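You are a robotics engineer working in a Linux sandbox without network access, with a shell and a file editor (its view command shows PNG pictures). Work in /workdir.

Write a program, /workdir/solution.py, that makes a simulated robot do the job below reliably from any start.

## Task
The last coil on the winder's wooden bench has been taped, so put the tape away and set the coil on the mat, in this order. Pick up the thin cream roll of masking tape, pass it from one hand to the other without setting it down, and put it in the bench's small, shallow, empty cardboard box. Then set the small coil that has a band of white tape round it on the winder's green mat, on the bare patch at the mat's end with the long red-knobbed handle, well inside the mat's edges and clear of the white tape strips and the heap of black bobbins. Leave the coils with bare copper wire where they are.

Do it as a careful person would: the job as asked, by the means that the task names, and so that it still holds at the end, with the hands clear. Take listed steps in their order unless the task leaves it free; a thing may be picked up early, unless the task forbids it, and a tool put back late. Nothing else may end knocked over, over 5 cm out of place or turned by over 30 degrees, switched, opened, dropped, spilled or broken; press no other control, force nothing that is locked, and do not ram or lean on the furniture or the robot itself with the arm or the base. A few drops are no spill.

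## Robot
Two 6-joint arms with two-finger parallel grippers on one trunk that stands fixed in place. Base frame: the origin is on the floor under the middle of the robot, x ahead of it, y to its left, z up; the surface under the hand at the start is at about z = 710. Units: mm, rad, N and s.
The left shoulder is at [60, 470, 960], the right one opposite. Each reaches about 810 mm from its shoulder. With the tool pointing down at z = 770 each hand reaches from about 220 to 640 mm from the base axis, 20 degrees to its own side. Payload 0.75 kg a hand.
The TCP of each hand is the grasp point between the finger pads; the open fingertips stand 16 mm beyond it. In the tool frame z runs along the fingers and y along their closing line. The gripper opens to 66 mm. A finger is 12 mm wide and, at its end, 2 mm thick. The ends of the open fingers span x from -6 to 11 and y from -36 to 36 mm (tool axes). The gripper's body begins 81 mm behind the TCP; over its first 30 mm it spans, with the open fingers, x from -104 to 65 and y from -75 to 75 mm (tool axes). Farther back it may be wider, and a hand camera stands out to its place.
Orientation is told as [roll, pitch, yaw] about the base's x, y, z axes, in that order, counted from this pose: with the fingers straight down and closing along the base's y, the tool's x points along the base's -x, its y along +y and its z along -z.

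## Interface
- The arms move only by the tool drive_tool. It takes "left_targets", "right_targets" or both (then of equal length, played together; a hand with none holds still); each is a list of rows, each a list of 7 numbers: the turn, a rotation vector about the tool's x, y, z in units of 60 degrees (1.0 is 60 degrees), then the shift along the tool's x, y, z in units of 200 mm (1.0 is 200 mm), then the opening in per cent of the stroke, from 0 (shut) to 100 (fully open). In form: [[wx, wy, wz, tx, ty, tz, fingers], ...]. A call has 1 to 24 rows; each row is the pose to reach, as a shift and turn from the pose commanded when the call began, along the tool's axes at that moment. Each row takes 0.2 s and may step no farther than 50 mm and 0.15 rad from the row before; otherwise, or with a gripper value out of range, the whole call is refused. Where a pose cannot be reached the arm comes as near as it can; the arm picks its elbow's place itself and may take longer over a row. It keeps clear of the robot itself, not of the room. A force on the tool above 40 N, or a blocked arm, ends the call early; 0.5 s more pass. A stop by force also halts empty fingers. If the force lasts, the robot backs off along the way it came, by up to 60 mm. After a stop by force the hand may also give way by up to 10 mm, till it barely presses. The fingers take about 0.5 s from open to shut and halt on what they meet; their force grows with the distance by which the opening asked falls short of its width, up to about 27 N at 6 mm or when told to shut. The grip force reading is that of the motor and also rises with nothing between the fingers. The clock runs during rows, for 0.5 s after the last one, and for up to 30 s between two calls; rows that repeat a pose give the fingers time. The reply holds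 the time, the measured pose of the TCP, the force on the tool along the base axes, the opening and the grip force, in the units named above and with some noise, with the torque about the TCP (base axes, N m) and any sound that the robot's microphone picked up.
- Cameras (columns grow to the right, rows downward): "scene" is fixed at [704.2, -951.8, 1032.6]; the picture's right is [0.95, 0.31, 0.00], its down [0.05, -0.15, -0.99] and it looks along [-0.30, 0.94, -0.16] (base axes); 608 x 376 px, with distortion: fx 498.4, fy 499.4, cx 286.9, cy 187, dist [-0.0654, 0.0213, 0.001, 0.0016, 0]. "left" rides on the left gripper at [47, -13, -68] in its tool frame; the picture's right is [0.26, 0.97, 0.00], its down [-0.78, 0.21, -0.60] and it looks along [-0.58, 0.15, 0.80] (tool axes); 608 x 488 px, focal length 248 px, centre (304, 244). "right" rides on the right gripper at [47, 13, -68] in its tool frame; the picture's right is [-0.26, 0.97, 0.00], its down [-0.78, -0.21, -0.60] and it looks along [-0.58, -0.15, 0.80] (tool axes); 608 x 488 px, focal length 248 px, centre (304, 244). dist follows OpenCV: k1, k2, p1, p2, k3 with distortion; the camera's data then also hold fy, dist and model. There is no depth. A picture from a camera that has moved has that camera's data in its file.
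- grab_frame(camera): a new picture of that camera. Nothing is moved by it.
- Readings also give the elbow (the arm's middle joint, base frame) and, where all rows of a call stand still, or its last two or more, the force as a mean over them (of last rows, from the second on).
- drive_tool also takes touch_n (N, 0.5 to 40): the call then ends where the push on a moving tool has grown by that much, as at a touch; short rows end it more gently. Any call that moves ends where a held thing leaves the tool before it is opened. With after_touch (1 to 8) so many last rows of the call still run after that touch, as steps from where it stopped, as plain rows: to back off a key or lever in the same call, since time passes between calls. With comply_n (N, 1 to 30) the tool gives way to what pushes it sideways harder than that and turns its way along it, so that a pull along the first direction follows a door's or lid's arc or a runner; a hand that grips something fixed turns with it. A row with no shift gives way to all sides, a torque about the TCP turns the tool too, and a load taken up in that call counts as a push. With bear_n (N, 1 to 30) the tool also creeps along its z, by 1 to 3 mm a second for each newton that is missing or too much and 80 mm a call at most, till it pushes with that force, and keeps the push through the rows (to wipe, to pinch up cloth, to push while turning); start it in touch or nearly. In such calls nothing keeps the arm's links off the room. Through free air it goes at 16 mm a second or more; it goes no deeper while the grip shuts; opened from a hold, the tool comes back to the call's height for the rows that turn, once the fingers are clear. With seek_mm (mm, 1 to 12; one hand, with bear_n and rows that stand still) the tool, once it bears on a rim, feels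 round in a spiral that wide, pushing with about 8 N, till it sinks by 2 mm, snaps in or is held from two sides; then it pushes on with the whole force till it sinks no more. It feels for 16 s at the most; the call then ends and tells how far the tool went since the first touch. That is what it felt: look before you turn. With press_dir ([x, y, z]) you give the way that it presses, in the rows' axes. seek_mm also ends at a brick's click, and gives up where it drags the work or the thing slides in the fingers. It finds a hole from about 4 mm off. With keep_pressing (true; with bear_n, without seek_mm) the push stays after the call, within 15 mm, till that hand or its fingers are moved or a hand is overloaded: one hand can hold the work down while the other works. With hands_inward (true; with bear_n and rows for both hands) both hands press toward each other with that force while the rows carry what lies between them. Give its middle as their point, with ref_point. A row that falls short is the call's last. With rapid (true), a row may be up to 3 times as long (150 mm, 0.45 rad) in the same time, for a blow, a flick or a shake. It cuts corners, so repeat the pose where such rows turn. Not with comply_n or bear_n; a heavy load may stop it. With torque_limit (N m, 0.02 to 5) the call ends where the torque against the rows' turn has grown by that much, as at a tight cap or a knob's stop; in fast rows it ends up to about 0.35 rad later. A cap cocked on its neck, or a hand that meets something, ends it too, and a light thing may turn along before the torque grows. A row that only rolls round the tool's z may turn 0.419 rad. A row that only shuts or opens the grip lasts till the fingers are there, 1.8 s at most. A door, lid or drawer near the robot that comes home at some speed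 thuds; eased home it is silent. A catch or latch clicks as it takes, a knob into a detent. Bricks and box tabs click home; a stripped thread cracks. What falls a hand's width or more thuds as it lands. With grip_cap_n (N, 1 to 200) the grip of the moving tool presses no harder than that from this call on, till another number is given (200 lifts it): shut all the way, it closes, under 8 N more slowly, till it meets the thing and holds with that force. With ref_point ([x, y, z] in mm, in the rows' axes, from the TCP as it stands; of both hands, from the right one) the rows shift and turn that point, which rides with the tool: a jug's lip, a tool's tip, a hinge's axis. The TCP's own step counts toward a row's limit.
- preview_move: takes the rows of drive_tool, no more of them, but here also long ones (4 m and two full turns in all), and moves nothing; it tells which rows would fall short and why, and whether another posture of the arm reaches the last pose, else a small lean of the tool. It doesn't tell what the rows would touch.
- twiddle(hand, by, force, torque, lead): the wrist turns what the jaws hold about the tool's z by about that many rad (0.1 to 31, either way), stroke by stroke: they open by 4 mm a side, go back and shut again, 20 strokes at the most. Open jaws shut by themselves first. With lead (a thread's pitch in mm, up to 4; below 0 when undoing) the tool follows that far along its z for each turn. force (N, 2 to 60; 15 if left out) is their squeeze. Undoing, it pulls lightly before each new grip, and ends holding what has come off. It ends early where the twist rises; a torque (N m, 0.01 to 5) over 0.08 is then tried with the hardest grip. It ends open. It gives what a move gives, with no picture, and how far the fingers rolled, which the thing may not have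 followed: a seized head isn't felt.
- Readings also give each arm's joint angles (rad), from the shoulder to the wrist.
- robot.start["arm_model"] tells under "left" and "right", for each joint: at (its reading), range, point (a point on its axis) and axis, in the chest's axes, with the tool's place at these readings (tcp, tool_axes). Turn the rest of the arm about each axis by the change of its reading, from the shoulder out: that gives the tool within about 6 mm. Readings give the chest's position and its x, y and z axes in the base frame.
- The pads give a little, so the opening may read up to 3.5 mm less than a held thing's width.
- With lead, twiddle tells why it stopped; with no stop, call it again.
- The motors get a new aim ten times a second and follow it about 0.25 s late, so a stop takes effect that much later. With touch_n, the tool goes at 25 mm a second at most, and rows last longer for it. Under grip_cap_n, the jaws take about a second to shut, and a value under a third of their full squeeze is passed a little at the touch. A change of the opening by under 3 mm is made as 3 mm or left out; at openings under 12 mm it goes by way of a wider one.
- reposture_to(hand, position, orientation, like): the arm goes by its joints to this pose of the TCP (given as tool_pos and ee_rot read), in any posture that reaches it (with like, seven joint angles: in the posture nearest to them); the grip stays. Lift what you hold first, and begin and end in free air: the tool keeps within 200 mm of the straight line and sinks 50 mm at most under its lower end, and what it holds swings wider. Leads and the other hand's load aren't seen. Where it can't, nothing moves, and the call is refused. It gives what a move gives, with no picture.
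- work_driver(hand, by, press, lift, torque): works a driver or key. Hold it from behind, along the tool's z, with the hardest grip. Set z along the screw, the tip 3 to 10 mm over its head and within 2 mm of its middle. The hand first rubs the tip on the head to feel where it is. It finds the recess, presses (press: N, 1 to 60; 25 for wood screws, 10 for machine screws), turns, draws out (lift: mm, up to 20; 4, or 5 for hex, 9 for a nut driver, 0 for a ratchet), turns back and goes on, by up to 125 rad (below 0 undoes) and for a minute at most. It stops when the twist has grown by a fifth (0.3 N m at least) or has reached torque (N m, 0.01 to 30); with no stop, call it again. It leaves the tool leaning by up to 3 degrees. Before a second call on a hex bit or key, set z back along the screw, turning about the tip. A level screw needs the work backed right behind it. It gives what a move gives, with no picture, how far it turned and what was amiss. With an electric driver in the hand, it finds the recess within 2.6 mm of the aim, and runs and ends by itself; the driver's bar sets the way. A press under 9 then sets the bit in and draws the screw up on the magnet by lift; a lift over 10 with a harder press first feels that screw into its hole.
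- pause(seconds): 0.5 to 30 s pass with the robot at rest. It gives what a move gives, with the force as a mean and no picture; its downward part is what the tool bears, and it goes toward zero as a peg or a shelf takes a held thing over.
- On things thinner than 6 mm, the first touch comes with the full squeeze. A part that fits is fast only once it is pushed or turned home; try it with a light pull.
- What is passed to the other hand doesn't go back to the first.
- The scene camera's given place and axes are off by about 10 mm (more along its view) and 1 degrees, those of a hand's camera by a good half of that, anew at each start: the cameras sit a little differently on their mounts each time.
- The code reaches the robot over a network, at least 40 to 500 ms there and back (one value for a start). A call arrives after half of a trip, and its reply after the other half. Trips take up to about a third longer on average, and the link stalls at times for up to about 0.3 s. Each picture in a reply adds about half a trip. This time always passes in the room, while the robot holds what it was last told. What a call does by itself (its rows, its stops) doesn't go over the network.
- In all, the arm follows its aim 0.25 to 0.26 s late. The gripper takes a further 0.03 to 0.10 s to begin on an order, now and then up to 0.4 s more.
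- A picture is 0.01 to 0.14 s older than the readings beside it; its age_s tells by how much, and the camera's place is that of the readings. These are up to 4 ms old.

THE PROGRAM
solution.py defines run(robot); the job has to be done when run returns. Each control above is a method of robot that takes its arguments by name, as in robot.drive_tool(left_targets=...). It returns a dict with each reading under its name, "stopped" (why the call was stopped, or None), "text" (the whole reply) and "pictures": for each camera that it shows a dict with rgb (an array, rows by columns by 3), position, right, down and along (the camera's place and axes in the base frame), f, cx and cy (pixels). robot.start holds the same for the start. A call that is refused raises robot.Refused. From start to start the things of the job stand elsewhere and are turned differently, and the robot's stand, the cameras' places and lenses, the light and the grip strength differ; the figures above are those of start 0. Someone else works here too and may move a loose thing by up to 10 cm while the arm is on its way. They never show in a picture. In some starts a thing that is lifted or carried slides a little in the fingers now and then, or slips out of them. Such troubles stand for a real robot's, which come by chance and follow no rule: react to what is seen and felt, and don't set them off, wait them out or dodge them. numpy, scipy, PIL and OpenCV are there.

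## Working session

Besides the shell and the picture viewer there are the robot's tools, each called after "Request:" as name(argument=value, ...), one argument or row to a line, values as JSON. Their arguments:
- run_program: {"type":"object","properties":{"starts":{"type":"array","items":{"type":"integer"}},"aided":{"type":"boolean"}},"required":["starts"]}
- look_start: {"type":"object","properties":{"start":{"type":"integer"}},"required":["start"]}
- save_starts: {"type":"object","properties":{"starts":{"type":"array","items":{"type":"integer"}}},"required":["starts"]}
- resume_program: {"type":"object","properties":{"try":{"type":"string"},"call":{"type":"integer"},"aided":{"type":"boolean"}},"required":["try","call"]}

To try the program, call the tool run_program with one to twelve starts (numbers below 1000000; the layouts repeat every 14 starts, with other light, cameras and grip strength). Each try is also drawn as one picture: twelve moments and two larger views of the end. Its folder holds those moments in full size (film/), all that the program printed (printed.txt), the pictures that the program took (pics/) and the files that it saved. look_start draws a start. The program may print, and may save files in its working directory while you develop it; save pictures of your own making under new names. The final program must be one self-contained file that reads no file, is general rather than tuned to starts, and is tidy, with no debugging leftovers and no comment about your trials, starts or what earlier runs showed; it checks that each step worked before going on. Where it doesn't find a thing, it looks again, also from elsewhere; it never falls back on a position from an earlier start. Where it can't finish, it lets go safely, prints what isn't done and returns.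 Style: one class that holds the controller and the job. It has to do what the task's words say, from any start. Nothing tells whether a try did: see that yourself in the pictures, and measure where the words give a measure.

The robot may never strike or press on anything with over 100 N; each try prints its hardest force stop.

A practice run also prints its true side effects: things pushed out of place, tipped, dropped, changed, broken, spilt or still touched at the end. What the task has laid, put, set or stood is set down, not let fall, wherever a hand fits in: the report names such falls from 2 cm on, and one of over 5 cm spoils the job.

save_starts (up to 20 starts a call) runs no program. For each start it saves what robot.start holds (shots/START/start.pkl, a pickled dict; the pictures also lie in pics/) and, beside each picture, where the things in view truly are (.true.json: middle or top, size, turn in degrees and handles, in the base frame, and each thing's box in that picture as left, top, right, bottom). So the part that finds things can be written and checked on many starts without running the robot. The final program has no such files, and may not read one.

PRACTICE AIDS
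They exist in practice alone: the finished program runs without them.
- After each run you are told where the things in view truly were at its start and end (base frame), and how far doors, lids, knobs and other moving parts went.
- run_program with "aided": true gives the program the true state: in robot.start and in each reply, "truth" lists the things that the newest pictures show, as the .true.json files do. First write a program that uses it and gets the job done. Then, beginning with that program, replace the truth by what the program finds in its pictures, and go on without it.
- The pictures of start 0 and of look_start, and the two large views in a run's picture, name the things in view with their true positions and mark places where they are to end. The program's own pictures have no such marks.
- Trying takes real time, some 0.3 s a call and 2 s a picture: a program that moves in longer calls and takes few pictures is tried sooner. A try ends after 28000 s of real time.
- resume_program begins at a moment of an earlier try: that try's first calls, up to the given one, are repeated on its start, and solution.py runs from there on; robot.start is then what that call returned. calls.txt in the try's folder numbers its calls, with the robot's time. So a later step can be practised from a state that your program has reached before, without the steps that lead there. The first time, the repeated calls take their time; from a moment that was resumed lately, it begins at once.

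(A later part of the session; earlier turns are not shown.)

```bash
        yaw = np.arctan2(coil.pose[1, 0], coil.pose[0, 0])
        mat, plans, merits = self.pose("mat"), [], []
        goals = np.array([shift(x, y, COIL_HEIGHT) @ spin("z", heading)
                          for x in (44, 52) for y in (75, 90, 105) for heading in all_round(24)])
        turns = all_round(24)
        for tilt in (-0.5, -0.35, -0.2, 0, 0.2, 0.35, 0.5, 0.6):
            grasp = shift(6 * np.tan(tilt), 0, 3 - COIL_HEIGHT) @ pinch(0, tilt)
            picks = shift(*coil.pose[:3, 3]) @ spin("z", yaw + turns) @ grasp
            pick = self.rate(hand, [picks, shift(z=50) @ picks], 50, self.pose("bench")[2, 3], coil).min(0)
            pick -= 10 * abs(np.sin(2 * turns))
            places = mat @ goals @ grasp
            place = self.rate(hand, [places, shift(z=25) @ places, places @ shift(z=-45)], 44, mat[2, 3]).min(0)
            place -= norm(goals[:, :2, 3] - [52, 90], axis=1) / 8
            plans.append((yaw + turns[pick.argmax()], grasp, goals[place.argmax()]))
            merits.append(pick.max() + place.max() - 8 * abs(tilt) - 5 * (tilt < 0))
        return self.best(plans, merits, "take the coil to the mat")

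    def sight_coil(self, hand, coil):
        """Look at the coil from close by and fuse its middle."""
        view = self.look(hand)
        if not any(seen is coil for seen in view.coils):
            raise RuntimeError("the coil is no longer where it was")
        found = pixels(view, apply(inv(view.pose) @ coil.pose, np.zeros((2, 3))))
        fit = SimpleNamespace(pose=coil.pose, points=np.zeros((2, 3)), found=found, normals=np.eye(2))
        self.settle(view, "coil", fit, COIL_HEIGHT, 1.2)

    def pick_coil(self, hand):
        coil = self.find_taped_coil()
        self.park(OTHER[hand])
        heading, grasp, self.coil_goal = self.plan_coil(hand, coil)
        self.travel(hand, shift(*coil.pose[:3, 3]) @ shift(z=55) @ spin("z", heading) @ grasp)
        for height in (28, 0):
            self.sight_coil(hand, coil)
            if height == 0:
                self.grip(hand, 50)
            self.slide(hand, shift(*self.pose("coil")[:3, 3]) @ shift(z=height) @ spin("z", heading) @ grasp, 6)
        held = inv(self.pose(hand)) @ shift(*self.pose("coil")[:3, 3]) @ spin("z", heading)
        held[1, 3] = 0
        self.close_on(hand, "coil")
        self.admit("coil", hand, held, HELD)
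        self.coils = [known for known in self.coils if known is not coil]
        self.slide(hand, shift(z=45) @ self.pose(hand))

    def set_coil(self, hand):
        """Stand the held coil on the mat, open and draw back."""
        place = self.coil_goal @ inv(self.pose("coil")) @ self.pose(hand)
        self.travel(hand, shift(-70, 0, 45) @ self.pose("mat") @ place)
        self.look(hand)
        self.slide(hand, shift(z=25) @ self.pose("mat") @ place)
        self.slide(hand, shift(z=10) @ self.pose("mat") @ place, 5)
        self.slide(hand, shift(z=-4) @ self.pose("mat") @ place, 3, touching=True)
        self.let_go(hand, 44)
        self.slide(hand, self.pose(hand) @ shift(z=-45), 8)
        self.grip(hand, STROKE)

    def put_coil_on_mat(self):
        hand = "right"
        if self.load[hand] != "coil":
            self.pick_coil(hand)
        self.set_coil(hand)
        goal = self.pose("mat") @ self.coil_goal
        top, score = match_coil(self.take_view(hand), goal, 25)
        if score < 0.5 or gap(top, goal) > 18:
            raise RuntimeError("the coil is not seen standing on the bare patch")

    # ------------------------------------------------------------ the job

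    def survey(self):
        """Calibrate both arms on the bench's things and find the mat and the box."""
        for hand in ("left", "right"):
            self.park(hand)
        for hand in ("right", "left"):
            self.look(hand)
            self.travel(hand, self.viewpoints(hand)[1])
            self.look(hand)
            self.park(hand)
        for name, hands in (("mat", ("right", "left")), ("box", ("left", "right"))):
            if name not in self.anchors:
                self.search(name, hands)

    def attempt(self, step, tries):
        """Run a step until it works. Gives the last trouble, or None."""
        trouble = None
        for _ in range(tries):
            try:
                if trouble:
                    self.recover()
                step()
                return None
            except (RuntimeError, self.robot.Refused) as error:
                trouble = str(error)
                print("Trouble:", trouble)
        return trouble

    def run(self):
        for hand in ("right", "left"):
            self.look(hand, self.robot.start["pictures"][hand])
        self.coils = []
        for hand in SIDE:
            self.fix_aim(hand)
        steps = ((self.survey, "the tape is not put away and the coil is not on the mat"),
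                 (self.put_tape_away, "the tape is not put away and the coil is not on the mat"),
                 (self.put_coil_on_mat, "the coil is not on the mat"))
        for step, undone in steps:
            trouble = self.attempt(step, 4)
            if trouble:
                print(f"Not done: {undone} ({trouble}).")
                break
        else:
            print("Done: the tape is in the box and the taped coil is on the mat.")
        for hand in SIDE:
            self.park(hand)


def run(robot):
    TapeAndCoilJob(robot).run()
E
cat > dev/t_start.py <<'E'
import sys,time; sys.path[:0]=['dev','.']
from common import load,montage,np,cv2
import main as M
from types import SimpleNamespace as NS
np.set_printoptions(precision=0)
ims=[]
for s in (map(int,sys.argv[1:]) if sys.argv[1:] else range(28)):
    d=load(s); J=M.TapeAndCoilJob(NS(start=d)); T={t['name'].split()[-1]:t for t in d['T']['scene'] if t['name'] in('started masking tape roll','empty packing box','green mat','taped coil')}
    t=time.time(); V=[J.look(h,d['pictures'][h]) for h in('right','left')]
    o=[]
    for n in('mat','roll','box'):
        if n in J.anchors:
            tr=np.array(T[n]['top'])-[55,95,0] if n=='mat' else np.array(T[n]['centre'])
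            o.append(f"{n}{(J.pose(n)[:3,3]-tr)[:2]}")
    print(s,'%.1fs'%(time.time()-t),[''.join(sorted(x[0] for x in v.seen)) for v in V],*o,'z%.0f'%J.pose('bench')[2,3],' '.join(f"{(c.pose[:3,3]-T['coil']['centre'])[:2]}{c.score:.2f}/{c.copper if c.copper is None else round(c.copper,1)}/{c.detail:.0f}" for c in J.coils))
    for v in V: ims.append((v.rgb*(1+(1-v.clear[...,None])*[1.5,0,0])).clip(0,255).astype(np.uint8))
montage(ims[:8],'pics/a.png',4,.6)
E
python3 dev/t_start.py
```

```text
0 0.9s ['bmr', 'br'] mat[-0.  5.] roll[-3.  5.] box[-2. -0.] z713 [10. -4.]0.83/0.0/0
1 0.9s ['bmr', 'b'] mat[-6. -0.] roll[-1. -1.] box[-15.  -1.] z710 [-3. -0.]0.78/0.0/1 [ -39. -117.]0.67/1.0/1
2 0.8s ['mr', 'b'] mat[1. 2.] roll[ 0. -0.] box[ 6. -5.] z711 [ 2. -2.]0.76/None/0 [ -22. -114.]0.80/None/0
3 0.8s ['mr', 'br'] mat[ 4. 11.] roll[ 4. 12.] box[1. 2.] z713 [13.  8.]0.74/0.0/2
4 0.7s ['mr', 'br'] mat[-3.  9.] roll[ 5. 11.] box[8. 9.] z714 [ 9. 11.]0.84/0.0/3
5 0.8s ['bmr', 'br'] mat[17.  5.] roll[ 2. -6.] box[-1. -6.] z709 [ 12. -15.]0.76/None/0 [ -55. -144.]0.79/None/0
6 0.8s ['bmr', 'br'] mat[-2.  4.] roll[-4. -0.] box[3. 1.] z711 [ 3. -3.]0.72/None/0 [ -85. -105.]0.91/None/0
7 0.8s ['bmr', 'b'] mat[3. 3.] roll[-4. -4.] box[8. 9.] z710 [ 1. -3.]0.77/0.0/0 [ -99. -141.]0.84/None/0 [ -90. -118.]0.75/1.0/2
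8 0.8s ['bmr', 'br'] mat[ 1. -2.] roll[ 5. -1.] box[-4.  1.] z709 [ 5. -2.]0.71/0.0/1 [-148. -105.]0.85/None/0
9 0.7s ['mr', 'br'] mat[-2.  1.] roll[5. 1.] box[ 7. -2.] z710 
10 0.8s ['bmr', 'br'] mat[2. 8.] roll[-3.  3.] box[ 5. -0.] z711 [-10.   1.]0.75/0.0/2
11 0.7s ['br', 'br'] roll[2. 1.] box[1. 2.] z712 
12 0.8s ['mr', 'br'] mat[2. 2.] roll[ 3. -1.] box[-11.  -6.] z711 [ 8. -2.]0.83/0.0/2 [ -97. -124.]0.83/None/0 [ 79. 566.]0.30/None/0
13 0.8s ['bmr', 'br'] mat[ 1. -2.] roll[-6. -2.] box[-5. -3.] z709 
14 0.8s ['bm', 'b'] mat[-11.  -2.] box[-1.  1.] z711 [-4.  5.]0.63/None/0 [-181. -118.]0.81/None/0
15 0.7s ['mr', 'b'] mat[-7.  3.] roll[-0.  2.] box[-11.  -4.] z712 [ -38. -113.]0.69/None/0
16 0.8s ['bm', 'b'] mat[-8.  0.] box[ 9. -8.] z712 [-6. -5.]0.82/0.0/3 [ -28. -116.]0.61/0.6/1
17 0.8s ['mr', ''] mat[-4. 17.] roll[-10.  14.] z712 [-4.  5.]0.87/None/0 [ 29. 213.]0.31/None/0
18 0.9s ['mr', 'br'] mat[ 1. 12.] roll[ 3. 11.] box[8. 8.] z715 [10.  9.]0.70/0.0/2 [-123. -102.]0.69/None/0
19 0.8s ['mr', 'br'] mat[-2. -0.] roll[-3. -4.] box[-1. -5.] z710 [-0. -6.]0.74/None/0 [ -68. -134.]0.84/None/0 [127. 567.]0.25/None/0
20 0.8s ['mr', 'br'] mat[-7.  4.] roll[-4.  1.] box[1. 2.] z711 [-2. -0.]0.54/None/0 [ -88. -100.]0.78/None/0
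21 0.9s ['bmr', 'br'] mat[-5.  5.] roll[-2.  6.] box[0. 5.] z712 [-2.  7.]0.80/0.0/2 [-109. -128.]0.88/None/0 [-138.  101.]0.31/None/0
22 0.8s ['bmr', 'br'] mat[ 7. -1.] roll[13.  4.] box[-7.  4.] z712 [14. 10.]0.51/None/0 [-141.  -93.]0.74/None/0
23 0.7s ['bmr', ''] mat[ 9. -9.] roll[16. -7.] box[ 248. -321.] z710 
24 0.8s ['bmr', 'br'] mat[1. 5.] roll[-5. -1.] box[ 5. -3.] z710 [-12.  -4.]0.71/0.0/3 [-183. -102.]0.82/None/0
25 0.9s ['bmr', 'br'] mat[-2.  5.] roll[2. 4.] box[1. 4.] z712 [-4.  3.]0.84/None/0
26 0.8s ['mr', 'br'] mat[0. 1.] roll[2. 2.] box[-13.  -5.] z711 [-6. -0.]0.76/None/0
27 0.8s ['bmr', 'r'] mat[-19.   0.] roll[-5. -3.] box[-6. -1.] z716 [-0.  1.]0.78/None/0 [ -30. -104.]0.82/None/0
```

View /workdir/pics/a.png

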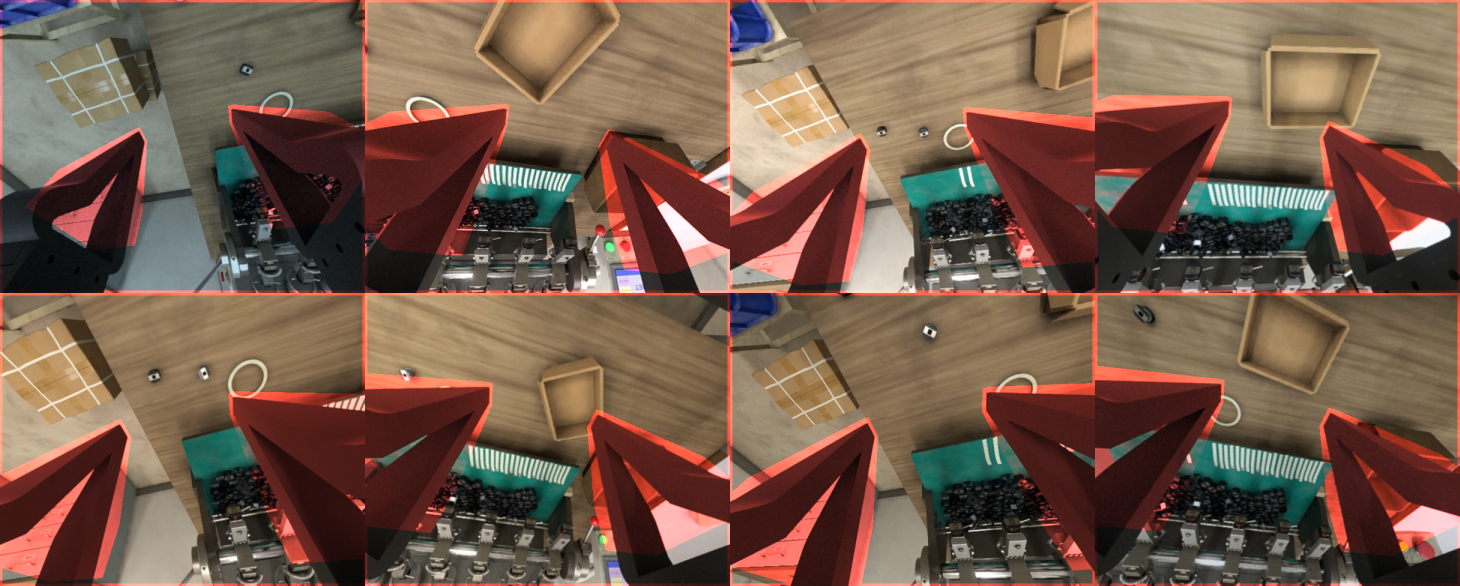

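```bash
cd /workdir && ls -la . dev runs && cat main.py | sed -n 1,480p
```

```text
.:
total 84
drwxr-xr-x  7 agent agent  4096 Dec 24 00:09 .
drwxr-xr-x 22 root  root   4096 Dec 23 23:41 ..
drwxr-xr-x  2 agent agent  4096 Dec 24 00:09 dev
-rw-r--r--  1 agent agent 53079 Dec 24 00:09 main.py
drwxr-xr-x  2 agent agent  4096 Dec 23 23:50 pics
drwxr-xr-x  8 agent agent  4096 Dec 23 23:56 runs
drwxr-xr-x 30 agent agent  4096 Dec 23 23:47 shots
-rw-r--r--  1 agent agent  1926 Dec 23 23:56 solution.py
drwxr-xr-x  3 agent agent  4096 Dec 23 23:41 start0

dev:
total 742312
drwxr-xr-x 2 agent agent      4096 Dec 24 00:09 .
drwxr-xr-x 7 agent agent      4096 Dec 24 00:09 ..
-rw-r--r-- 1 agent agent 456206485 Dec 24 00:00 cal.pkl
-rw-r--r-- 1 agent agent      1950 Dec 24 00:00 cal1.py
-rw-r--r-- 1 agent agent      1892 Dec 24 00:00 cal2.py
-rw-r--r-- 1 agent agent      1058 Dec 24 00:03 cal3.py
-rw-r--r-- 1 agent agent 303851185 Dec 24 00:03 calv.pkl
-rw-r--r-- 1 agent agent      1263 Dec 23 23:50 common.py
-rw-r--r-- 1 agent agent      1119 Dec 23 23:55 id.py
-rw-r--r-- 1 agent agent      1643 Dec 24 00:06 id2.py
-rw-r--r-- 1 agent agent      1339 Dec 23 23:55 kin.py
-rw-r--r-- 1 agent agent      1594 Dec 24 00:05 t.py
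-rw-r--r-- 1 agent agent      1132 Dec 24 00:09 t_start.py
-rw-r--r-- 1 agent agent      1564 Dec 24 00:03 tips.py
-rw-r--r-- 1 agent agent      6195 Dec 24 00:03 vis.py

runs:
total 32
drwxr-xr-x 8 agent agent 4096 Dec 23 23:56 .
drwxr-xr-x 7 agent agent 4096 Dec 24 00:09 ..
drwxr-xr-x 4 agent agent 4096 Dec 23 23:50 003_start0
drwxr-xr-x 4 agent agent 4096 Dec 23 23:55 004_start0
drwxr-xr-x 4 agent agent 4096 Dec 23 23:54 004_start1
drwxr-xr-x 4 agent agent 4096 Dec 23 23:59 005_start10
drwxr-xr-x 4 agent agent 4096 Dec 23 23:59 005_start24
drwxr-xr-x 4 agent agent 4096 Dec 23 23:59 005_start5
"""Put the masking tape in the box by way of both hands, then set the taped coil on the mat.

The hand cameras find the things by their outlines. One Kalman filter holds the places of the
things together with the arms' joint errors and the cameras' mounts, so that every picture also
calibrates the robot. Poses are 4 x 4 matrices in the base frame, in mm and rad.
"""
import itertools
from types import SimpleNamespace

import cv2
import numpy as np
from numpy.linalg import inv, norm
from scipy.spatial.transform import Rotation

SIDE = {"left": 1, "right": -1}
OTHER = {"left": "right", "right": "left"}
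DOWN = np.diag([-1.0, 1.0, -1.0, 1.0])

# The robot: stroke, usable joint range, and the outline of an open fingertip in the tool frame.
STROKE = 66.0
TIP_X, TIP_Z = 4.0, 16.0
JOINT_LOW = np.array([-2.0, -0.9, 0.45, -2.95, 0.25, -2.95])
JOINT_HIGH = np.array([2.0, 1.17, 2.8, 2.95, 2.05, 2.95])
FINGERTIP = np.array([[12.1, 39.2, 2.3], [9.3, 33.3, 16.3], [-0.8, 33.0, 15.7], [-5.1, 33.9, 1.7]])

# The things. Each one's frame lies in its top face; the mat's at its front corner by the handle.
BENCH_Z = 710.0
ROLL_OUTER, ROLL_INNER, ROLL_WALL, ROLL_HEIGHT = 46.0, 38.0, 42.0, 8.0
BOX_LENGTH, BOX_WIDTH, BOX_HEIGHT, BOX_FLOOR = 80.0, 60.0, 70.0, 3.0
MAT_HEIGHT, MAT_LENGTH = 90.0, 600.0
COIL_HEIGHT = 19.0
LOOSE = (80, 80, 0.3, 0.002, 0.002, 0.3)
HELD = (4, 4, 4, 0.1, 0.1, 0.001)


# ---------------------------------------------------------------- geometry

def unit(vectors):
    return vectors / np.maximum(norm(vectors, axis=-1, keepdims=True), 1e-9)


def shift(x=0.0, y=0.0, z=0.0):
    pose = np.eye(4)
    pose[:3, 3] = x, y, z
    return pose


def spin(axis, angles):
    """Turns about the axis "x", "y" or "z"."""
    i, j = {"x": (1, 2), "y": (2, 0), "z": (0, 1)}[axis]
    poses = np.tile(np.eye(4), np.shape(angles) + (1, 1))
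    poses[..., i, i] = poses[..., j, j] = np.cos(angles)
    poses[..., j, i], poses[..., i, j] = np.sin(angles), -np.sin(angles)
    return poses


def frame(values):
    """Poses from six numbers each: a shift and a rotation vector."""
    flat = np.reshape(values, (-1, 6))
    poses = np.tile(np.eye(4), (len(flat), 1, 1))
    poses[:, :3, 3] = flat[:, :3]
    poses[:, :3, :3] = Rotation.from_rotvec(np.array(flat[:, 3:])).as_matrix()
    return poses.reshape(np.shape(values)[:-1] + (4, 4))


def apply(poses, points):
    return points @ np.swapaxes(poses[..., :3, :3], -1, -2) + poses[..., None, :3, 3]


def gap(a, b):
    return norm(a[:3, 3] - b[:3, 3])


def pointing(heading, tilt=0.0):
    """The tool pointing down, then tipped toward the heading; its camera is at the rear."""
    return spin("z", heading) @ spin("y", -tilt) @ DOWN


def pinch(heading, tilt):
    """The tool pose that has the lowest corner of its fingertips on the plane z = 0."""
    return shift(z=5 * abs(np.sin(tilt))) @ pointing(heading, tilt) @ shift(-TIP_X, 0, -TIP_Z)


def all_round(count):
    return np.arange(count) * 2 * np.pi / count


def straight_edge(a, b, count):
    """Outline rows (a point and the way to its bright side) of an edge bright on its left."""
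    a, b = np.array([*a, 0.0]), np.array([*b, 0.0])
    points = a + (b - a) * np.linspace(0, 1, count + 2)[1:-1, None]
    return np.c_[points, np.tile(np.cross([0, 0, 1], unit(b - a)), (count, 1))]


def rectangle(x, y, count):
    """The outline of a rectangle that is bright outside."""
    corners = [(x, y), (x, -y), (-x, -y), (-x, y), (x, y)]
    return np.vstack([straight_edge(a, b, count) for a, b in zip(corners, corners[1:])])


RADII = spin("z", all_round(36))[:, :3, 0]
OUTLINES = {
    "roll": np.r_[np.c_[ROLL_OUTER * RADII, -RADII], np.c_[ROLL_INNER * RADII, RADII]],
    "box": rectangle(BOX_LENGTH, BOX_WIDTH, 16),
    "mat": np.r_[straight_edge((0, 0), (130, 0), 16), straight_edge((0, 160), (0, 0), 16),
                 straight_edge((0, MAT_LENGTH), (0, 200), 32),
                 straight_edge((130, MAT_LENGTH), (0, MAT_LENGTH), 16)],
}


# ---------------------------------------------------------------- pictures

def pixels(view, points):
    """The pixels of points given in the camera's frame."""
    return points[..., :2] / np.maximum(points[..., 2:], 1.0) * view.focal + view.centre


def read(image, where):
    """The image between its pixels; zero outside it."""
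    flat = np.clip(where, -9, 9999).astype(np.float32).reshape(-1, where.shape[-2], 2)
    values = cv2.remap(image, flat[..., 0], flat[..., 1], cv2.INTER_LINEAR)
    return values.reshape(where.shape[:-1] + image.shape[2:])


def disc(radius):
    return cv2.getStructuringElement(cv2.MORPH_ELLIPSE, (2 * radius + 1, 2 * radius + 1))


def chart(view, plane, half, step):
    """A grid in a plane, and the pixels that show it."""
    x, y = np.meshgrid(*(np.arange(-h, h + step / 2, step) for h in half), indexing="ij")
    grid = np.dstack([x, y, 0 * x])
    return grid, pixels(view, apply(inv(view.pose) @ plane, grid))


def edge_pixels(view, local, points, tangents):
    """The pixels of edge points, and the edges' normals in the picture."""
    where = pixels(view, apply(local, points))
    along = unit(pixels(view, apply(local, points + 0.1 * tangents)) - where)
    return where, along[:, ::-1] * [1, -1]


def snap(image, where, normals, reach):
    """The steepest rise of the image along each normal: its pixel and its slope."""
    offsets = np.linspace(-1, 1, 41) * np.reshape(reach, (-1, 1)) * np.ones((len(where), 1))
    line = where[:, None] + offsets[..., None] * normals[:, None]
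    slope = read(image, line + normals[:, None] / 2) - read(image, line - normals[:, None] / 2)
    peak = slope.argmax(1)
    near = abs(offsets - offsets[np.arange(len(peak)), peak, None]) < 1.5
    weight = (slope - 0.7 * slope.max(1, keepdims=True)).clip(0) * near + 1e-9
    found = where + normals * ((weight * offsets).sum(1) / weight.sum(1))[:, None]
    return found, slope.max(1) * (peak > 0) * (peak < 40)


def scan(view, image, outline, plane, half, yaws, contrast):
    """The poses in a plane at which the image's edges fit an outline best."""
    step, pad = 2.5, int(norm(outline[:, :2], axis=1).max() / 2.5) + 2
    grid, where = chart(view, plane, half, step)
    top = cv2.GaussianBlur(read(image, where), (0, 0), 0.5)
    hidden = cv2.erode(read(view.clear, where), disc(1)) < 0.99
    dx, dy = np.gradient(top)
    size = np.hypot(dx, dy) + 1e-6
    strength = np.minimum(size / contrast, 1)
    answers = []
    for x, y, _ in RADII.astype(np.float32):
        answer = strength * ((dx * x + dy * y) / size * 8 - 7).clip(0)
        answer[hidden] = 0.3
        answers.append(np.pad(cv2.dilate(answer, np.ones((3, 3))), pad, constant_values=0.3))
    rows, columns = top.shape
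    scores = np.zeros((len(yaws), rows, columns), np.float32)
    for score, yaw in zip(scores, yaws):
        cells = np.round(apply(spin("z", yaw), outline[:, :3]) / step).astype(int) + pad
        ways = np.round((np.arctan2(outline[:, 4], outline[:, 3]) + yaw) * 18 / np.pi).astype(int)
        for (i, j, _), way in zip(cells, ways):
            score += answers[way % 36][i:i + rows, j:j + columns]
    poses = []
    while len(poses) < 4 and scores.max() > 0.45 * len(outline):
        k, i, j = np.unravel_index(scores.argmax(), scores.shape)
        poses.append(plane @ shift(*grid[i, j]) @ spin("z", yaws[k]))
        scores[:, max(i - 2, 0):i + 3, max(j - 2, 0):j + 3] = 0
    return poses


def trace(view, image, outline, pose, least):
    """Fit an outline to the edges near a pose. None where too few of them show."""
    points, bright = outline[:, :3], outline[:, 3:]
    tangents = np.cross(bright, [0, 0, 1])
    local, moved = inv(view.pose) @ pose, np.zeros(6)
    stiffness = np.diag(np.array([15, 15, 15, 0.08, 0.08, 0.08]) ** -2.0)
    for reach in (6, 3.5, 2):
        here = local @ frame(moved)
        where, normals = edge_pixels(view, here, points, tangents)
        scale = ((pixels(view, apply(here, points + bright)) - where) * normals).sum(1)
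        found, slope = snap(image, where, normals, np.clip(reach * scale, 1.5, 18))
        shown = (read(view.clear, where) > 0.99) & (scale > 0.15)
        good = shown & (slope > least) & (read(view.clear, found) > 0.99)
        if good.sum() < 12:
            return None
        tolerance = np.maximum(0.5 * scale, 0.9)
        for _ in range(5):
            trials = local @ frame(moved + 1e-4 * np.eye(7, 6, -1))
            miss = ((pixels(view, apply(trials, points)) - found) * normals).sum(-1)
            slopes = (miss[1:] - miss[0]) / 1e-4
            weighted = slopes * good / (1 + (miss[0] / tolerance * 3 / reach) ** 2)
            moved -= np.linalg.solve(weighted @ slopes.T + stiffness,
                                     weighted @ miss[0] + stiffness @ moved)
    good &= abs(miss[0]) < tolerance
    return SimpleNamespace(pose=pose @ frame(moved), good=good, shown=shown, points=points[good],
                           found=found[good], normals=normals[good])


def find_outline(view, name, plane, half, yaws=(0.0,)):
    """The best sighting of the roll, box or mat in a part of a plane, or None."""
    image, least, cover = {"roll": (view.light, 0.05, 0.33), "box": (view.light, 0.02, 0.45),
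                           "mat": (view.green, 0.05, 0.25)}[name]
    outline = OUTLINES[name]
    fits = [trace(view, image, outline, pose, least)
            for pose in scan(view, image, outline, plane, half, yaws, 2.5 * least)]
    fits = [fit for fit in fits
            if fit and fit.good.mean() >= cover and fit.good.sum() >= 0.65 * fit.shown.sum()]
    return max(fits, key=lambda fit: fit.good.sum(), default=None)


def find_fingertip(view, local, side):
    """The dark outline of one open fingertip, in the form that trace gives."""
    corners = FINGERTIP * [1, side, 1]
    parts = np.linspace(0, 1, 9)[1:-1, None]
    points = np.vstack([a + (b - a) * parts for a, b in zip(corners, corners[1:])])
    tangents = -side * np.repeat(unit(np.diff(corners, axis=0)), len(parts), 0)
    where, normals = edge_pixels(view, local, points, tangents)
    trials = where + np.mgrid[-45:46, -45:46].reshape(2, -1).T[:, None]
    inside, outside = (read(view.light, trials + k * normals) for k in (-2, 2))
    where = trials[((outside - inside).clip(-0.4, 0.4) - 0.2 * inside).mean(1).argmax()]
    found, slope = snap(view.grey, where, normals, 3)
    good = slope > 5
    if good.reshape(3, -1).sum(1).min() < 5:
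        return None
    return SimpleNamespace(points=points[good], found=found[good], normals=normals[good])


def coil_pattern(yaw):
    """A coil from above at 0.75 mm a pixel: dark flange, bright plate and black hole."""
    x, y = np.mgrid[-16:16.01:0.25, -16:16.01:0.25]
    a, b = abs(x * np.cos(yaw) + y * np.sin(yaw)), abs(y * np.cos(yaw) - x * np.sin(yaw))
    pattern = np.where(np.hypot((a - 4).clip(0), (b - 3).clip(0)) < 9, 0.3, 0.5)
    pattern[(a < 12) & (b < 5.25)] = 0.9
    pattern[(a < 3.75) & (b < 3.75)] = 0.0
    return cv2.blur(pattern.astype(np.float32), (5, 5))[7:-7:3, 7:-7:3]


def match_coil(view, near, half):
    """The top of an upright coil near a pose, and how well it fits (up to 1)."""
    grid, where = chart(view, near, (half + 15, half + 15), 0.75)
    top = np.sqrt(read(view.grey, where))
    best, pose = -1.0, near
    for yaw in all_round(48)[:24]:
        pattern = coil_pattern(yaw)
        _, score, _, (j, i) = cv2.minMaxLoc(cv2.matchTemplate(top, pattern, cv2.TM_CCOEFF_NORMED))
        if score > best:
            middle = grid[i + len(pattern) // 2, j + len(pattern) // 2]
            best, pose = score, near @ shift(*middle) @ spin("z", yaw)
    return pose, best


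# ---------------------------------------------------------------- the controller and the job

class TapeAndCoilJob:
    def __init__(self, robot):
        self.robot = robot
        self.reading = robot.start
        self.slots, self.anchors = {}, {}
        self.state, self.cov = np.zeros(0), np.zeros((0, 0))
        self.arms, self.joints, self.aim, self.wood = {}, {}, {}, {}
        self.trim = {hand: np.zeros(6) for hand in SIDE}
        self.opening = {hand: STROKE for hand in SIDE}
        self.load = {hand: None for hand in SIDE}
        self.coils = []
        self.taker = None
        self.admit("bench", None, shift(z=BENCH_Z), (0, 0, 6, 0, 0, 0))
        for hand in SIDE:
            self.set_up_arm(hand)

    # ------------------------------------------------------------ kinematics

    def set_up_arm(self, hand):
        """Take an arm's lengths and camera mount from the start, with their likely errors."""
        model = self.reading["arm_model"][hand]
        shoulder, elbow, wrist = np.array(model["point"])[[1, 3, 5]]
        upper, ahead = elbow - shoulder, unit((wrist - shoulder)[:2])
        self.arms[hand] = SimpleNamespace(
            shoulder=shoulder + self.reading["chest position"], upper=norm(upper),
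            fore=norm(wrist - elbow), hand=norm(model["tcp"] - wrist),
            bend=np.arctan2(upper[:2] @ ahead, upper[2]) - model["at"][1])
        tool = self.read_tool(hand)
        self.joints[hand] = self.inverse(hand, tool)[0]
        mount = inv(tool) @ self.read_camera(self.reading["pictures"][hand])
        self.admit(hand + " camera", hand, mount, (5, 5, 6, 0.009, 0.009, 0.009))
        self.admit(hand, None, None, (0.015, 0.015, 0.02, 0.045, 0.045, 0.06))
        tips = self.forward(hand, self.joints[hand] + 1e-4 * np.eye(7, 6, -1))[:, :3, 3]
        slopes, slot = (tips[1:] - tips[0]) / 1e-4, self.slots[hand]
        self.cov[slot, slot] = inv(inv(self.cov[slot, slot]) + slopes @ slopes.T / 6 ** 2)

    def read_tool(self, hand):
        turn = Rotation.from_euler("xyz", self.reading[hand + "_ee_rot"]).as_rotvec()
        return frame(np.r_[self.reading[hand + "_tool_pos"], turn]) @ DOWN

    @staticmethod
    def read_camera(picture):
        axes = np.array([picture["right"], picture["down"], picture["along"]]).T
        return frame(np.r_[picture["position"], Rotation.from_matrix(axes).as_rotvec()])

    def elbow(self, hand, joints):
        """The frame at the elbow, with its z along the forearm."""
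        arm = self.arms[hand]
        return (shift(*arm.shoulder) @ spin("z", joints[..., 0]) @ spin("y", joints[..., 1] + arm.bend)
                @ shift(z=arm.upper) @ spin("y", joints[..., 2] - arm.bend))

    def forward(self, hand, joints):
        arm = self.arms[hand]
        return (self.elbow(hand, joints) @ shift(z=arm.fore) @ spin("z", joints[..., 3])
                @ spin("y", joints[..., 4]) @ spin("z", joints[..., 5]) @ shift(z=arm.hand))

    def inverse(self, hand, poses):
        """The joint angles for tool poses, and how far they stay inside the usable range."""
        arm = self.arms[hand]
        x, y, z = np.moveaxis(poses[..., :3, 3] - arm.hand * poses[..., :3, 2] - arm.shoulder, -1, 0)
        cosine = (x * x + y * y + z * z - arm.upper ** 2 - arm.fore ** 2) / (2 * arm.upper * arm.fore)
        fold = np.arccos(np.clip(cosine, -1, 1))
        inner = np.arctan2(arm.fore * np.sin(fold), arm.upper + arm.fore * np.cos(fold))
        first = np.stack([np.arctan2(y, x), np.arctan2(np.hypot(x, y), z) - inner - arm.bend,
                          fold + arm.bend], -1)
        rest = inv(self.elbow(hand, first)) @ poses
        last = np.stack([np.arctan2(rest[..., 1, 2], rest[..., 0, 2]),
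                         np.arccos(np.clip(rest[..., 2, 2], -1, 1)),
                         np.arctan2(rest[..., 2, 1], -rest[..., 2, 0])], -1)
        joints = np.concatenate([first, last], -1)
        slack = np.minimum(joints - JOINT_LOW, JOINT_HIGH - joints).min(-1)
        return joints, slack - np.maximum(cosine - 1, 0)

    # ------------------------------------------------------------ the filter

    def admit(self, name, parent, anchor, spread):
        """Start a thing's estimate anew: its pose on its parent and the spread of that pose."""
        if name not in self.slots:
            self.slots[name] = slice(len(self.state), len(self.state) + 6)
            self.state, self.cov = np.pad(self.state, (0, 6)), np.pad(self.cov, (0, 6))
        slot = self.slots[name]
        self.anchors[name] = parent, anchor
        self.state[slot] = self.cov[slot] = self.cov[:, slot] = 0
        self.loosen(name, spread)

    def loosen(self, name, spread):
        slot = self.slots[name]
        self.cov[slot, slot] += np.diag(np.square(spread) * np.ones(6))

    def pose(self, name, states=None):
        """Where a hand, a camera or a thing is believed to be."""
        errors = (self.state if states is None else states)[..., self.slots[name]]
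        if name in SIDE:
            return self.forward(name, self.joints[name] + errors)
        parent, anchor = self.anchors[name]
        return (self.pose(parent, states) if parent else np.eye(4)) @ anchor @ frame(errors)

    def posture(self, hand):
        """The joint angles that the arm is believed to have truly."""
        return self.joints[hand] + self.state[self.slots[hand]]

    def fuse(self, view, name, fit, noise=0.7):
        """Update the filter with a sighting. False if that contradicts what is known."""
        camera, count, state = view.hand + " camera", len(self.state), self.state
        scatter = noise ** 2 * (np.eye(len(fit.points)) + 0.3 + 0.3 * fit.normals @ fit.normals.T)
        for _ in range(4):
            trials = state + 1e-5 * np.eye(count + 1, count, -1)
            local = inv(self.pose(camera, trials)) @ self.pose(name, trials)
            miss = ((pixels(view, apply(local, fit.points)) - fit.found) * fit.normals).sum(-1)
            slopes = (miss[1:] - miss[0]).T / 1e-5
            surprise = slopes @ (state - self.state) - miss[0]
            weight = inv(slopes @ self.cov @ slopes.T + scatter)
            gain = self.cov @ slopes.T @ weight
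            state = self.state + gain @ surprise
        if not surprise @ weight @ surprise < 25 + 0.6 * len(surprise):
            return False
        keep = np.eye(count) - gain @ slopes
        self.state, self.cov = state, keep @ self.cov @ keep.T + gain @ scatter @ gain.T
        view.pose = self.pose(camera)
        return True

    def level(self, view, pose, height):
        """A seen pose laid flat, and slid along the line of sight to a height over the bench."""
        eye = view.pose[:3, 3]
        ray = pose[:3, 3] - eye
        place = eye + ray * (self.pose("bench")[2, 3] + height - eye[2]) / ray[2]
        return shift(*place) @ spin("z", np.arctan2(pose[1, 0], pose[0, 0]))

    def settle(self, view, name, fit, height, noise=0.7):
        """Fuse a sighting of a resting thing; if it is not where it was, it has been moved."""
        if name in self.anchors and self.fuse(view, name, fit, noise):
            return True
        before = self.state.copy(), self.cov.copy(), dict(self.slots), dict(self.anchors)
        self.admit(name, "bench", inv(self.pose("bench")) @ self.level(view, fit.pose, height), LOOSE)
        if self.fuse(view, name, fit, noise):
            return True
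        self.state, self.cov, self.slots, self.anchors = before
        return False

    # ------------------------------------------------------------ looking

    def take_view(self, hand, picture=None):
        """A hand camera's picture, with its believed pose and the part the fingers leave clear."""
        picture = picture or self.robot.grab_frame(camera=hand)["pictures"][hand]
        tool = self.read_camera(picture) @ inv(self.anchors[hand + " camera"][1])
        self.joints[hand] = self.inverse(hand, tool)[0]
        self.loosen(hand, 0.0006)
        rgb = cv2.GaussianBlur(np.asarray(picture["rgb"], np.float32), (0, 0), 0.7)
        grey = rgb.mean(2)
        view = SimpleNamespace(
            hand=hand, pose=self.pose(hand + " camera"), focal=picture["f"], seen=set(),
            centre=np.array([picture["cx"], picture["cy"]]) - 0.5, rgb=rgb, grey=grey,
            light=np.log(grey + 40), clear=np.zeros_like(grey), coils=[],
            green=((rgb[..., 1] - rgb[..., 0]) / (rgb[..., 1] + 40)).clip(0))
        width = self.width(hand)
        if width > STROKE - 1:
            for side in (-1, 1):
                fit = find_fingertip(view, inv(view.pose) @ self.pose(hand), side)
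                if fit:
                    self.fuse(view, hand, fit, 1.2)
        view.clear[4:-4, 4:-4] = 1
        finger = np.array([(x, width / 2 + y, z) for z, span, thick in
                           ((17.5, (-2.5, 11), 2), (-30, (-19, 22), 22), (-48, (-19, 22), 22))
                           for x in span for y in (-1, thick)])
        for side in (-1, 1):
            corners = pixels(view, apply(inv(view.pose) @ self.pose(hand), finger * [1, side, 1]))
            cv2.fillConvexPoly(view.clear, cv2.convexHull(corners.astype(np.int32)), 0)
        return view

    def look(self, hand, picture=None):
        """Take a picture and update all that it shows. Its field seen names those things."""
        view = self.take_view(hand, picture)
        self.see_mat(view)
        if "roll" in self.load.values():
            self.see_held_roll(view)
        else:
            self.see_on_bench(view, "roll", ROLL_HEIGHT, (0.0,))
        self.see_on_bench(view, "box", BOX_HEIGHT, all_round(90)[:45])
        if "mat" in self.anchors and not self.load[hand]:
            self.see_coils(view)
        return view

    def see_mat(self, view):
        if "mat" in self.anchors:
            fit = find_outline(view, "mat", self.pose("mat"), (60, 60), np.linspace(-0.1, 0.1, 21))
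            known = fit and self.fuse(view, "mat", fit, 2.0)
        else:
            plane = self.pose("bench") @ shift(600, -50, MAT_HEIGHT)
            fit = find_outline(view, "mat", plane, (200, 500), np.linspace(-0.25, 0.25, 41))
            known = fit and fit.good[:16].sum() >= 5 and self.settle(view, "mat", fit, MAT_HEIGHT, 2.0)
        if known:
            view.seen.add("mat")

    def see_on_bench(self, view, name, height, yaws):
        fit = find_outline(view, name, self.pose("bench") @ shift(410, -20, height), (290, 500), yaws)
        if fit and name == "roll" and self.in_box(self.level(view, fit.pose, height)):
            height += BOX_FLOOR
        if fit and self.settle(view, name, fit, height, 0.7 if name == "roll" else 1.2):
            view.seen.add(name)

    def see_held_roll(self, view):
        """Follow the face of the held roll that is turned to this camera."""
        roll = self.pose("roll")
        behind = (inv(roll) @ view.pose)[2, 3] < 0
        face = shift(z=-ROLL_HEIGHT) @ spin("x", np.pi) if behind else np.eye(4)
        fit = find_outline(view, "roll", roll @ face, (75, 75))
        if fit:
            fit.points = apply(face, fit.points)
            self.loosen("roll", np.multiply(HELD, 0.4))
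            if self.fuse(view, "roll", fit, 1.2):
                view.seen.add("roll")

    def in_box(self, pose):
        if "box" not in self.anchors:
```

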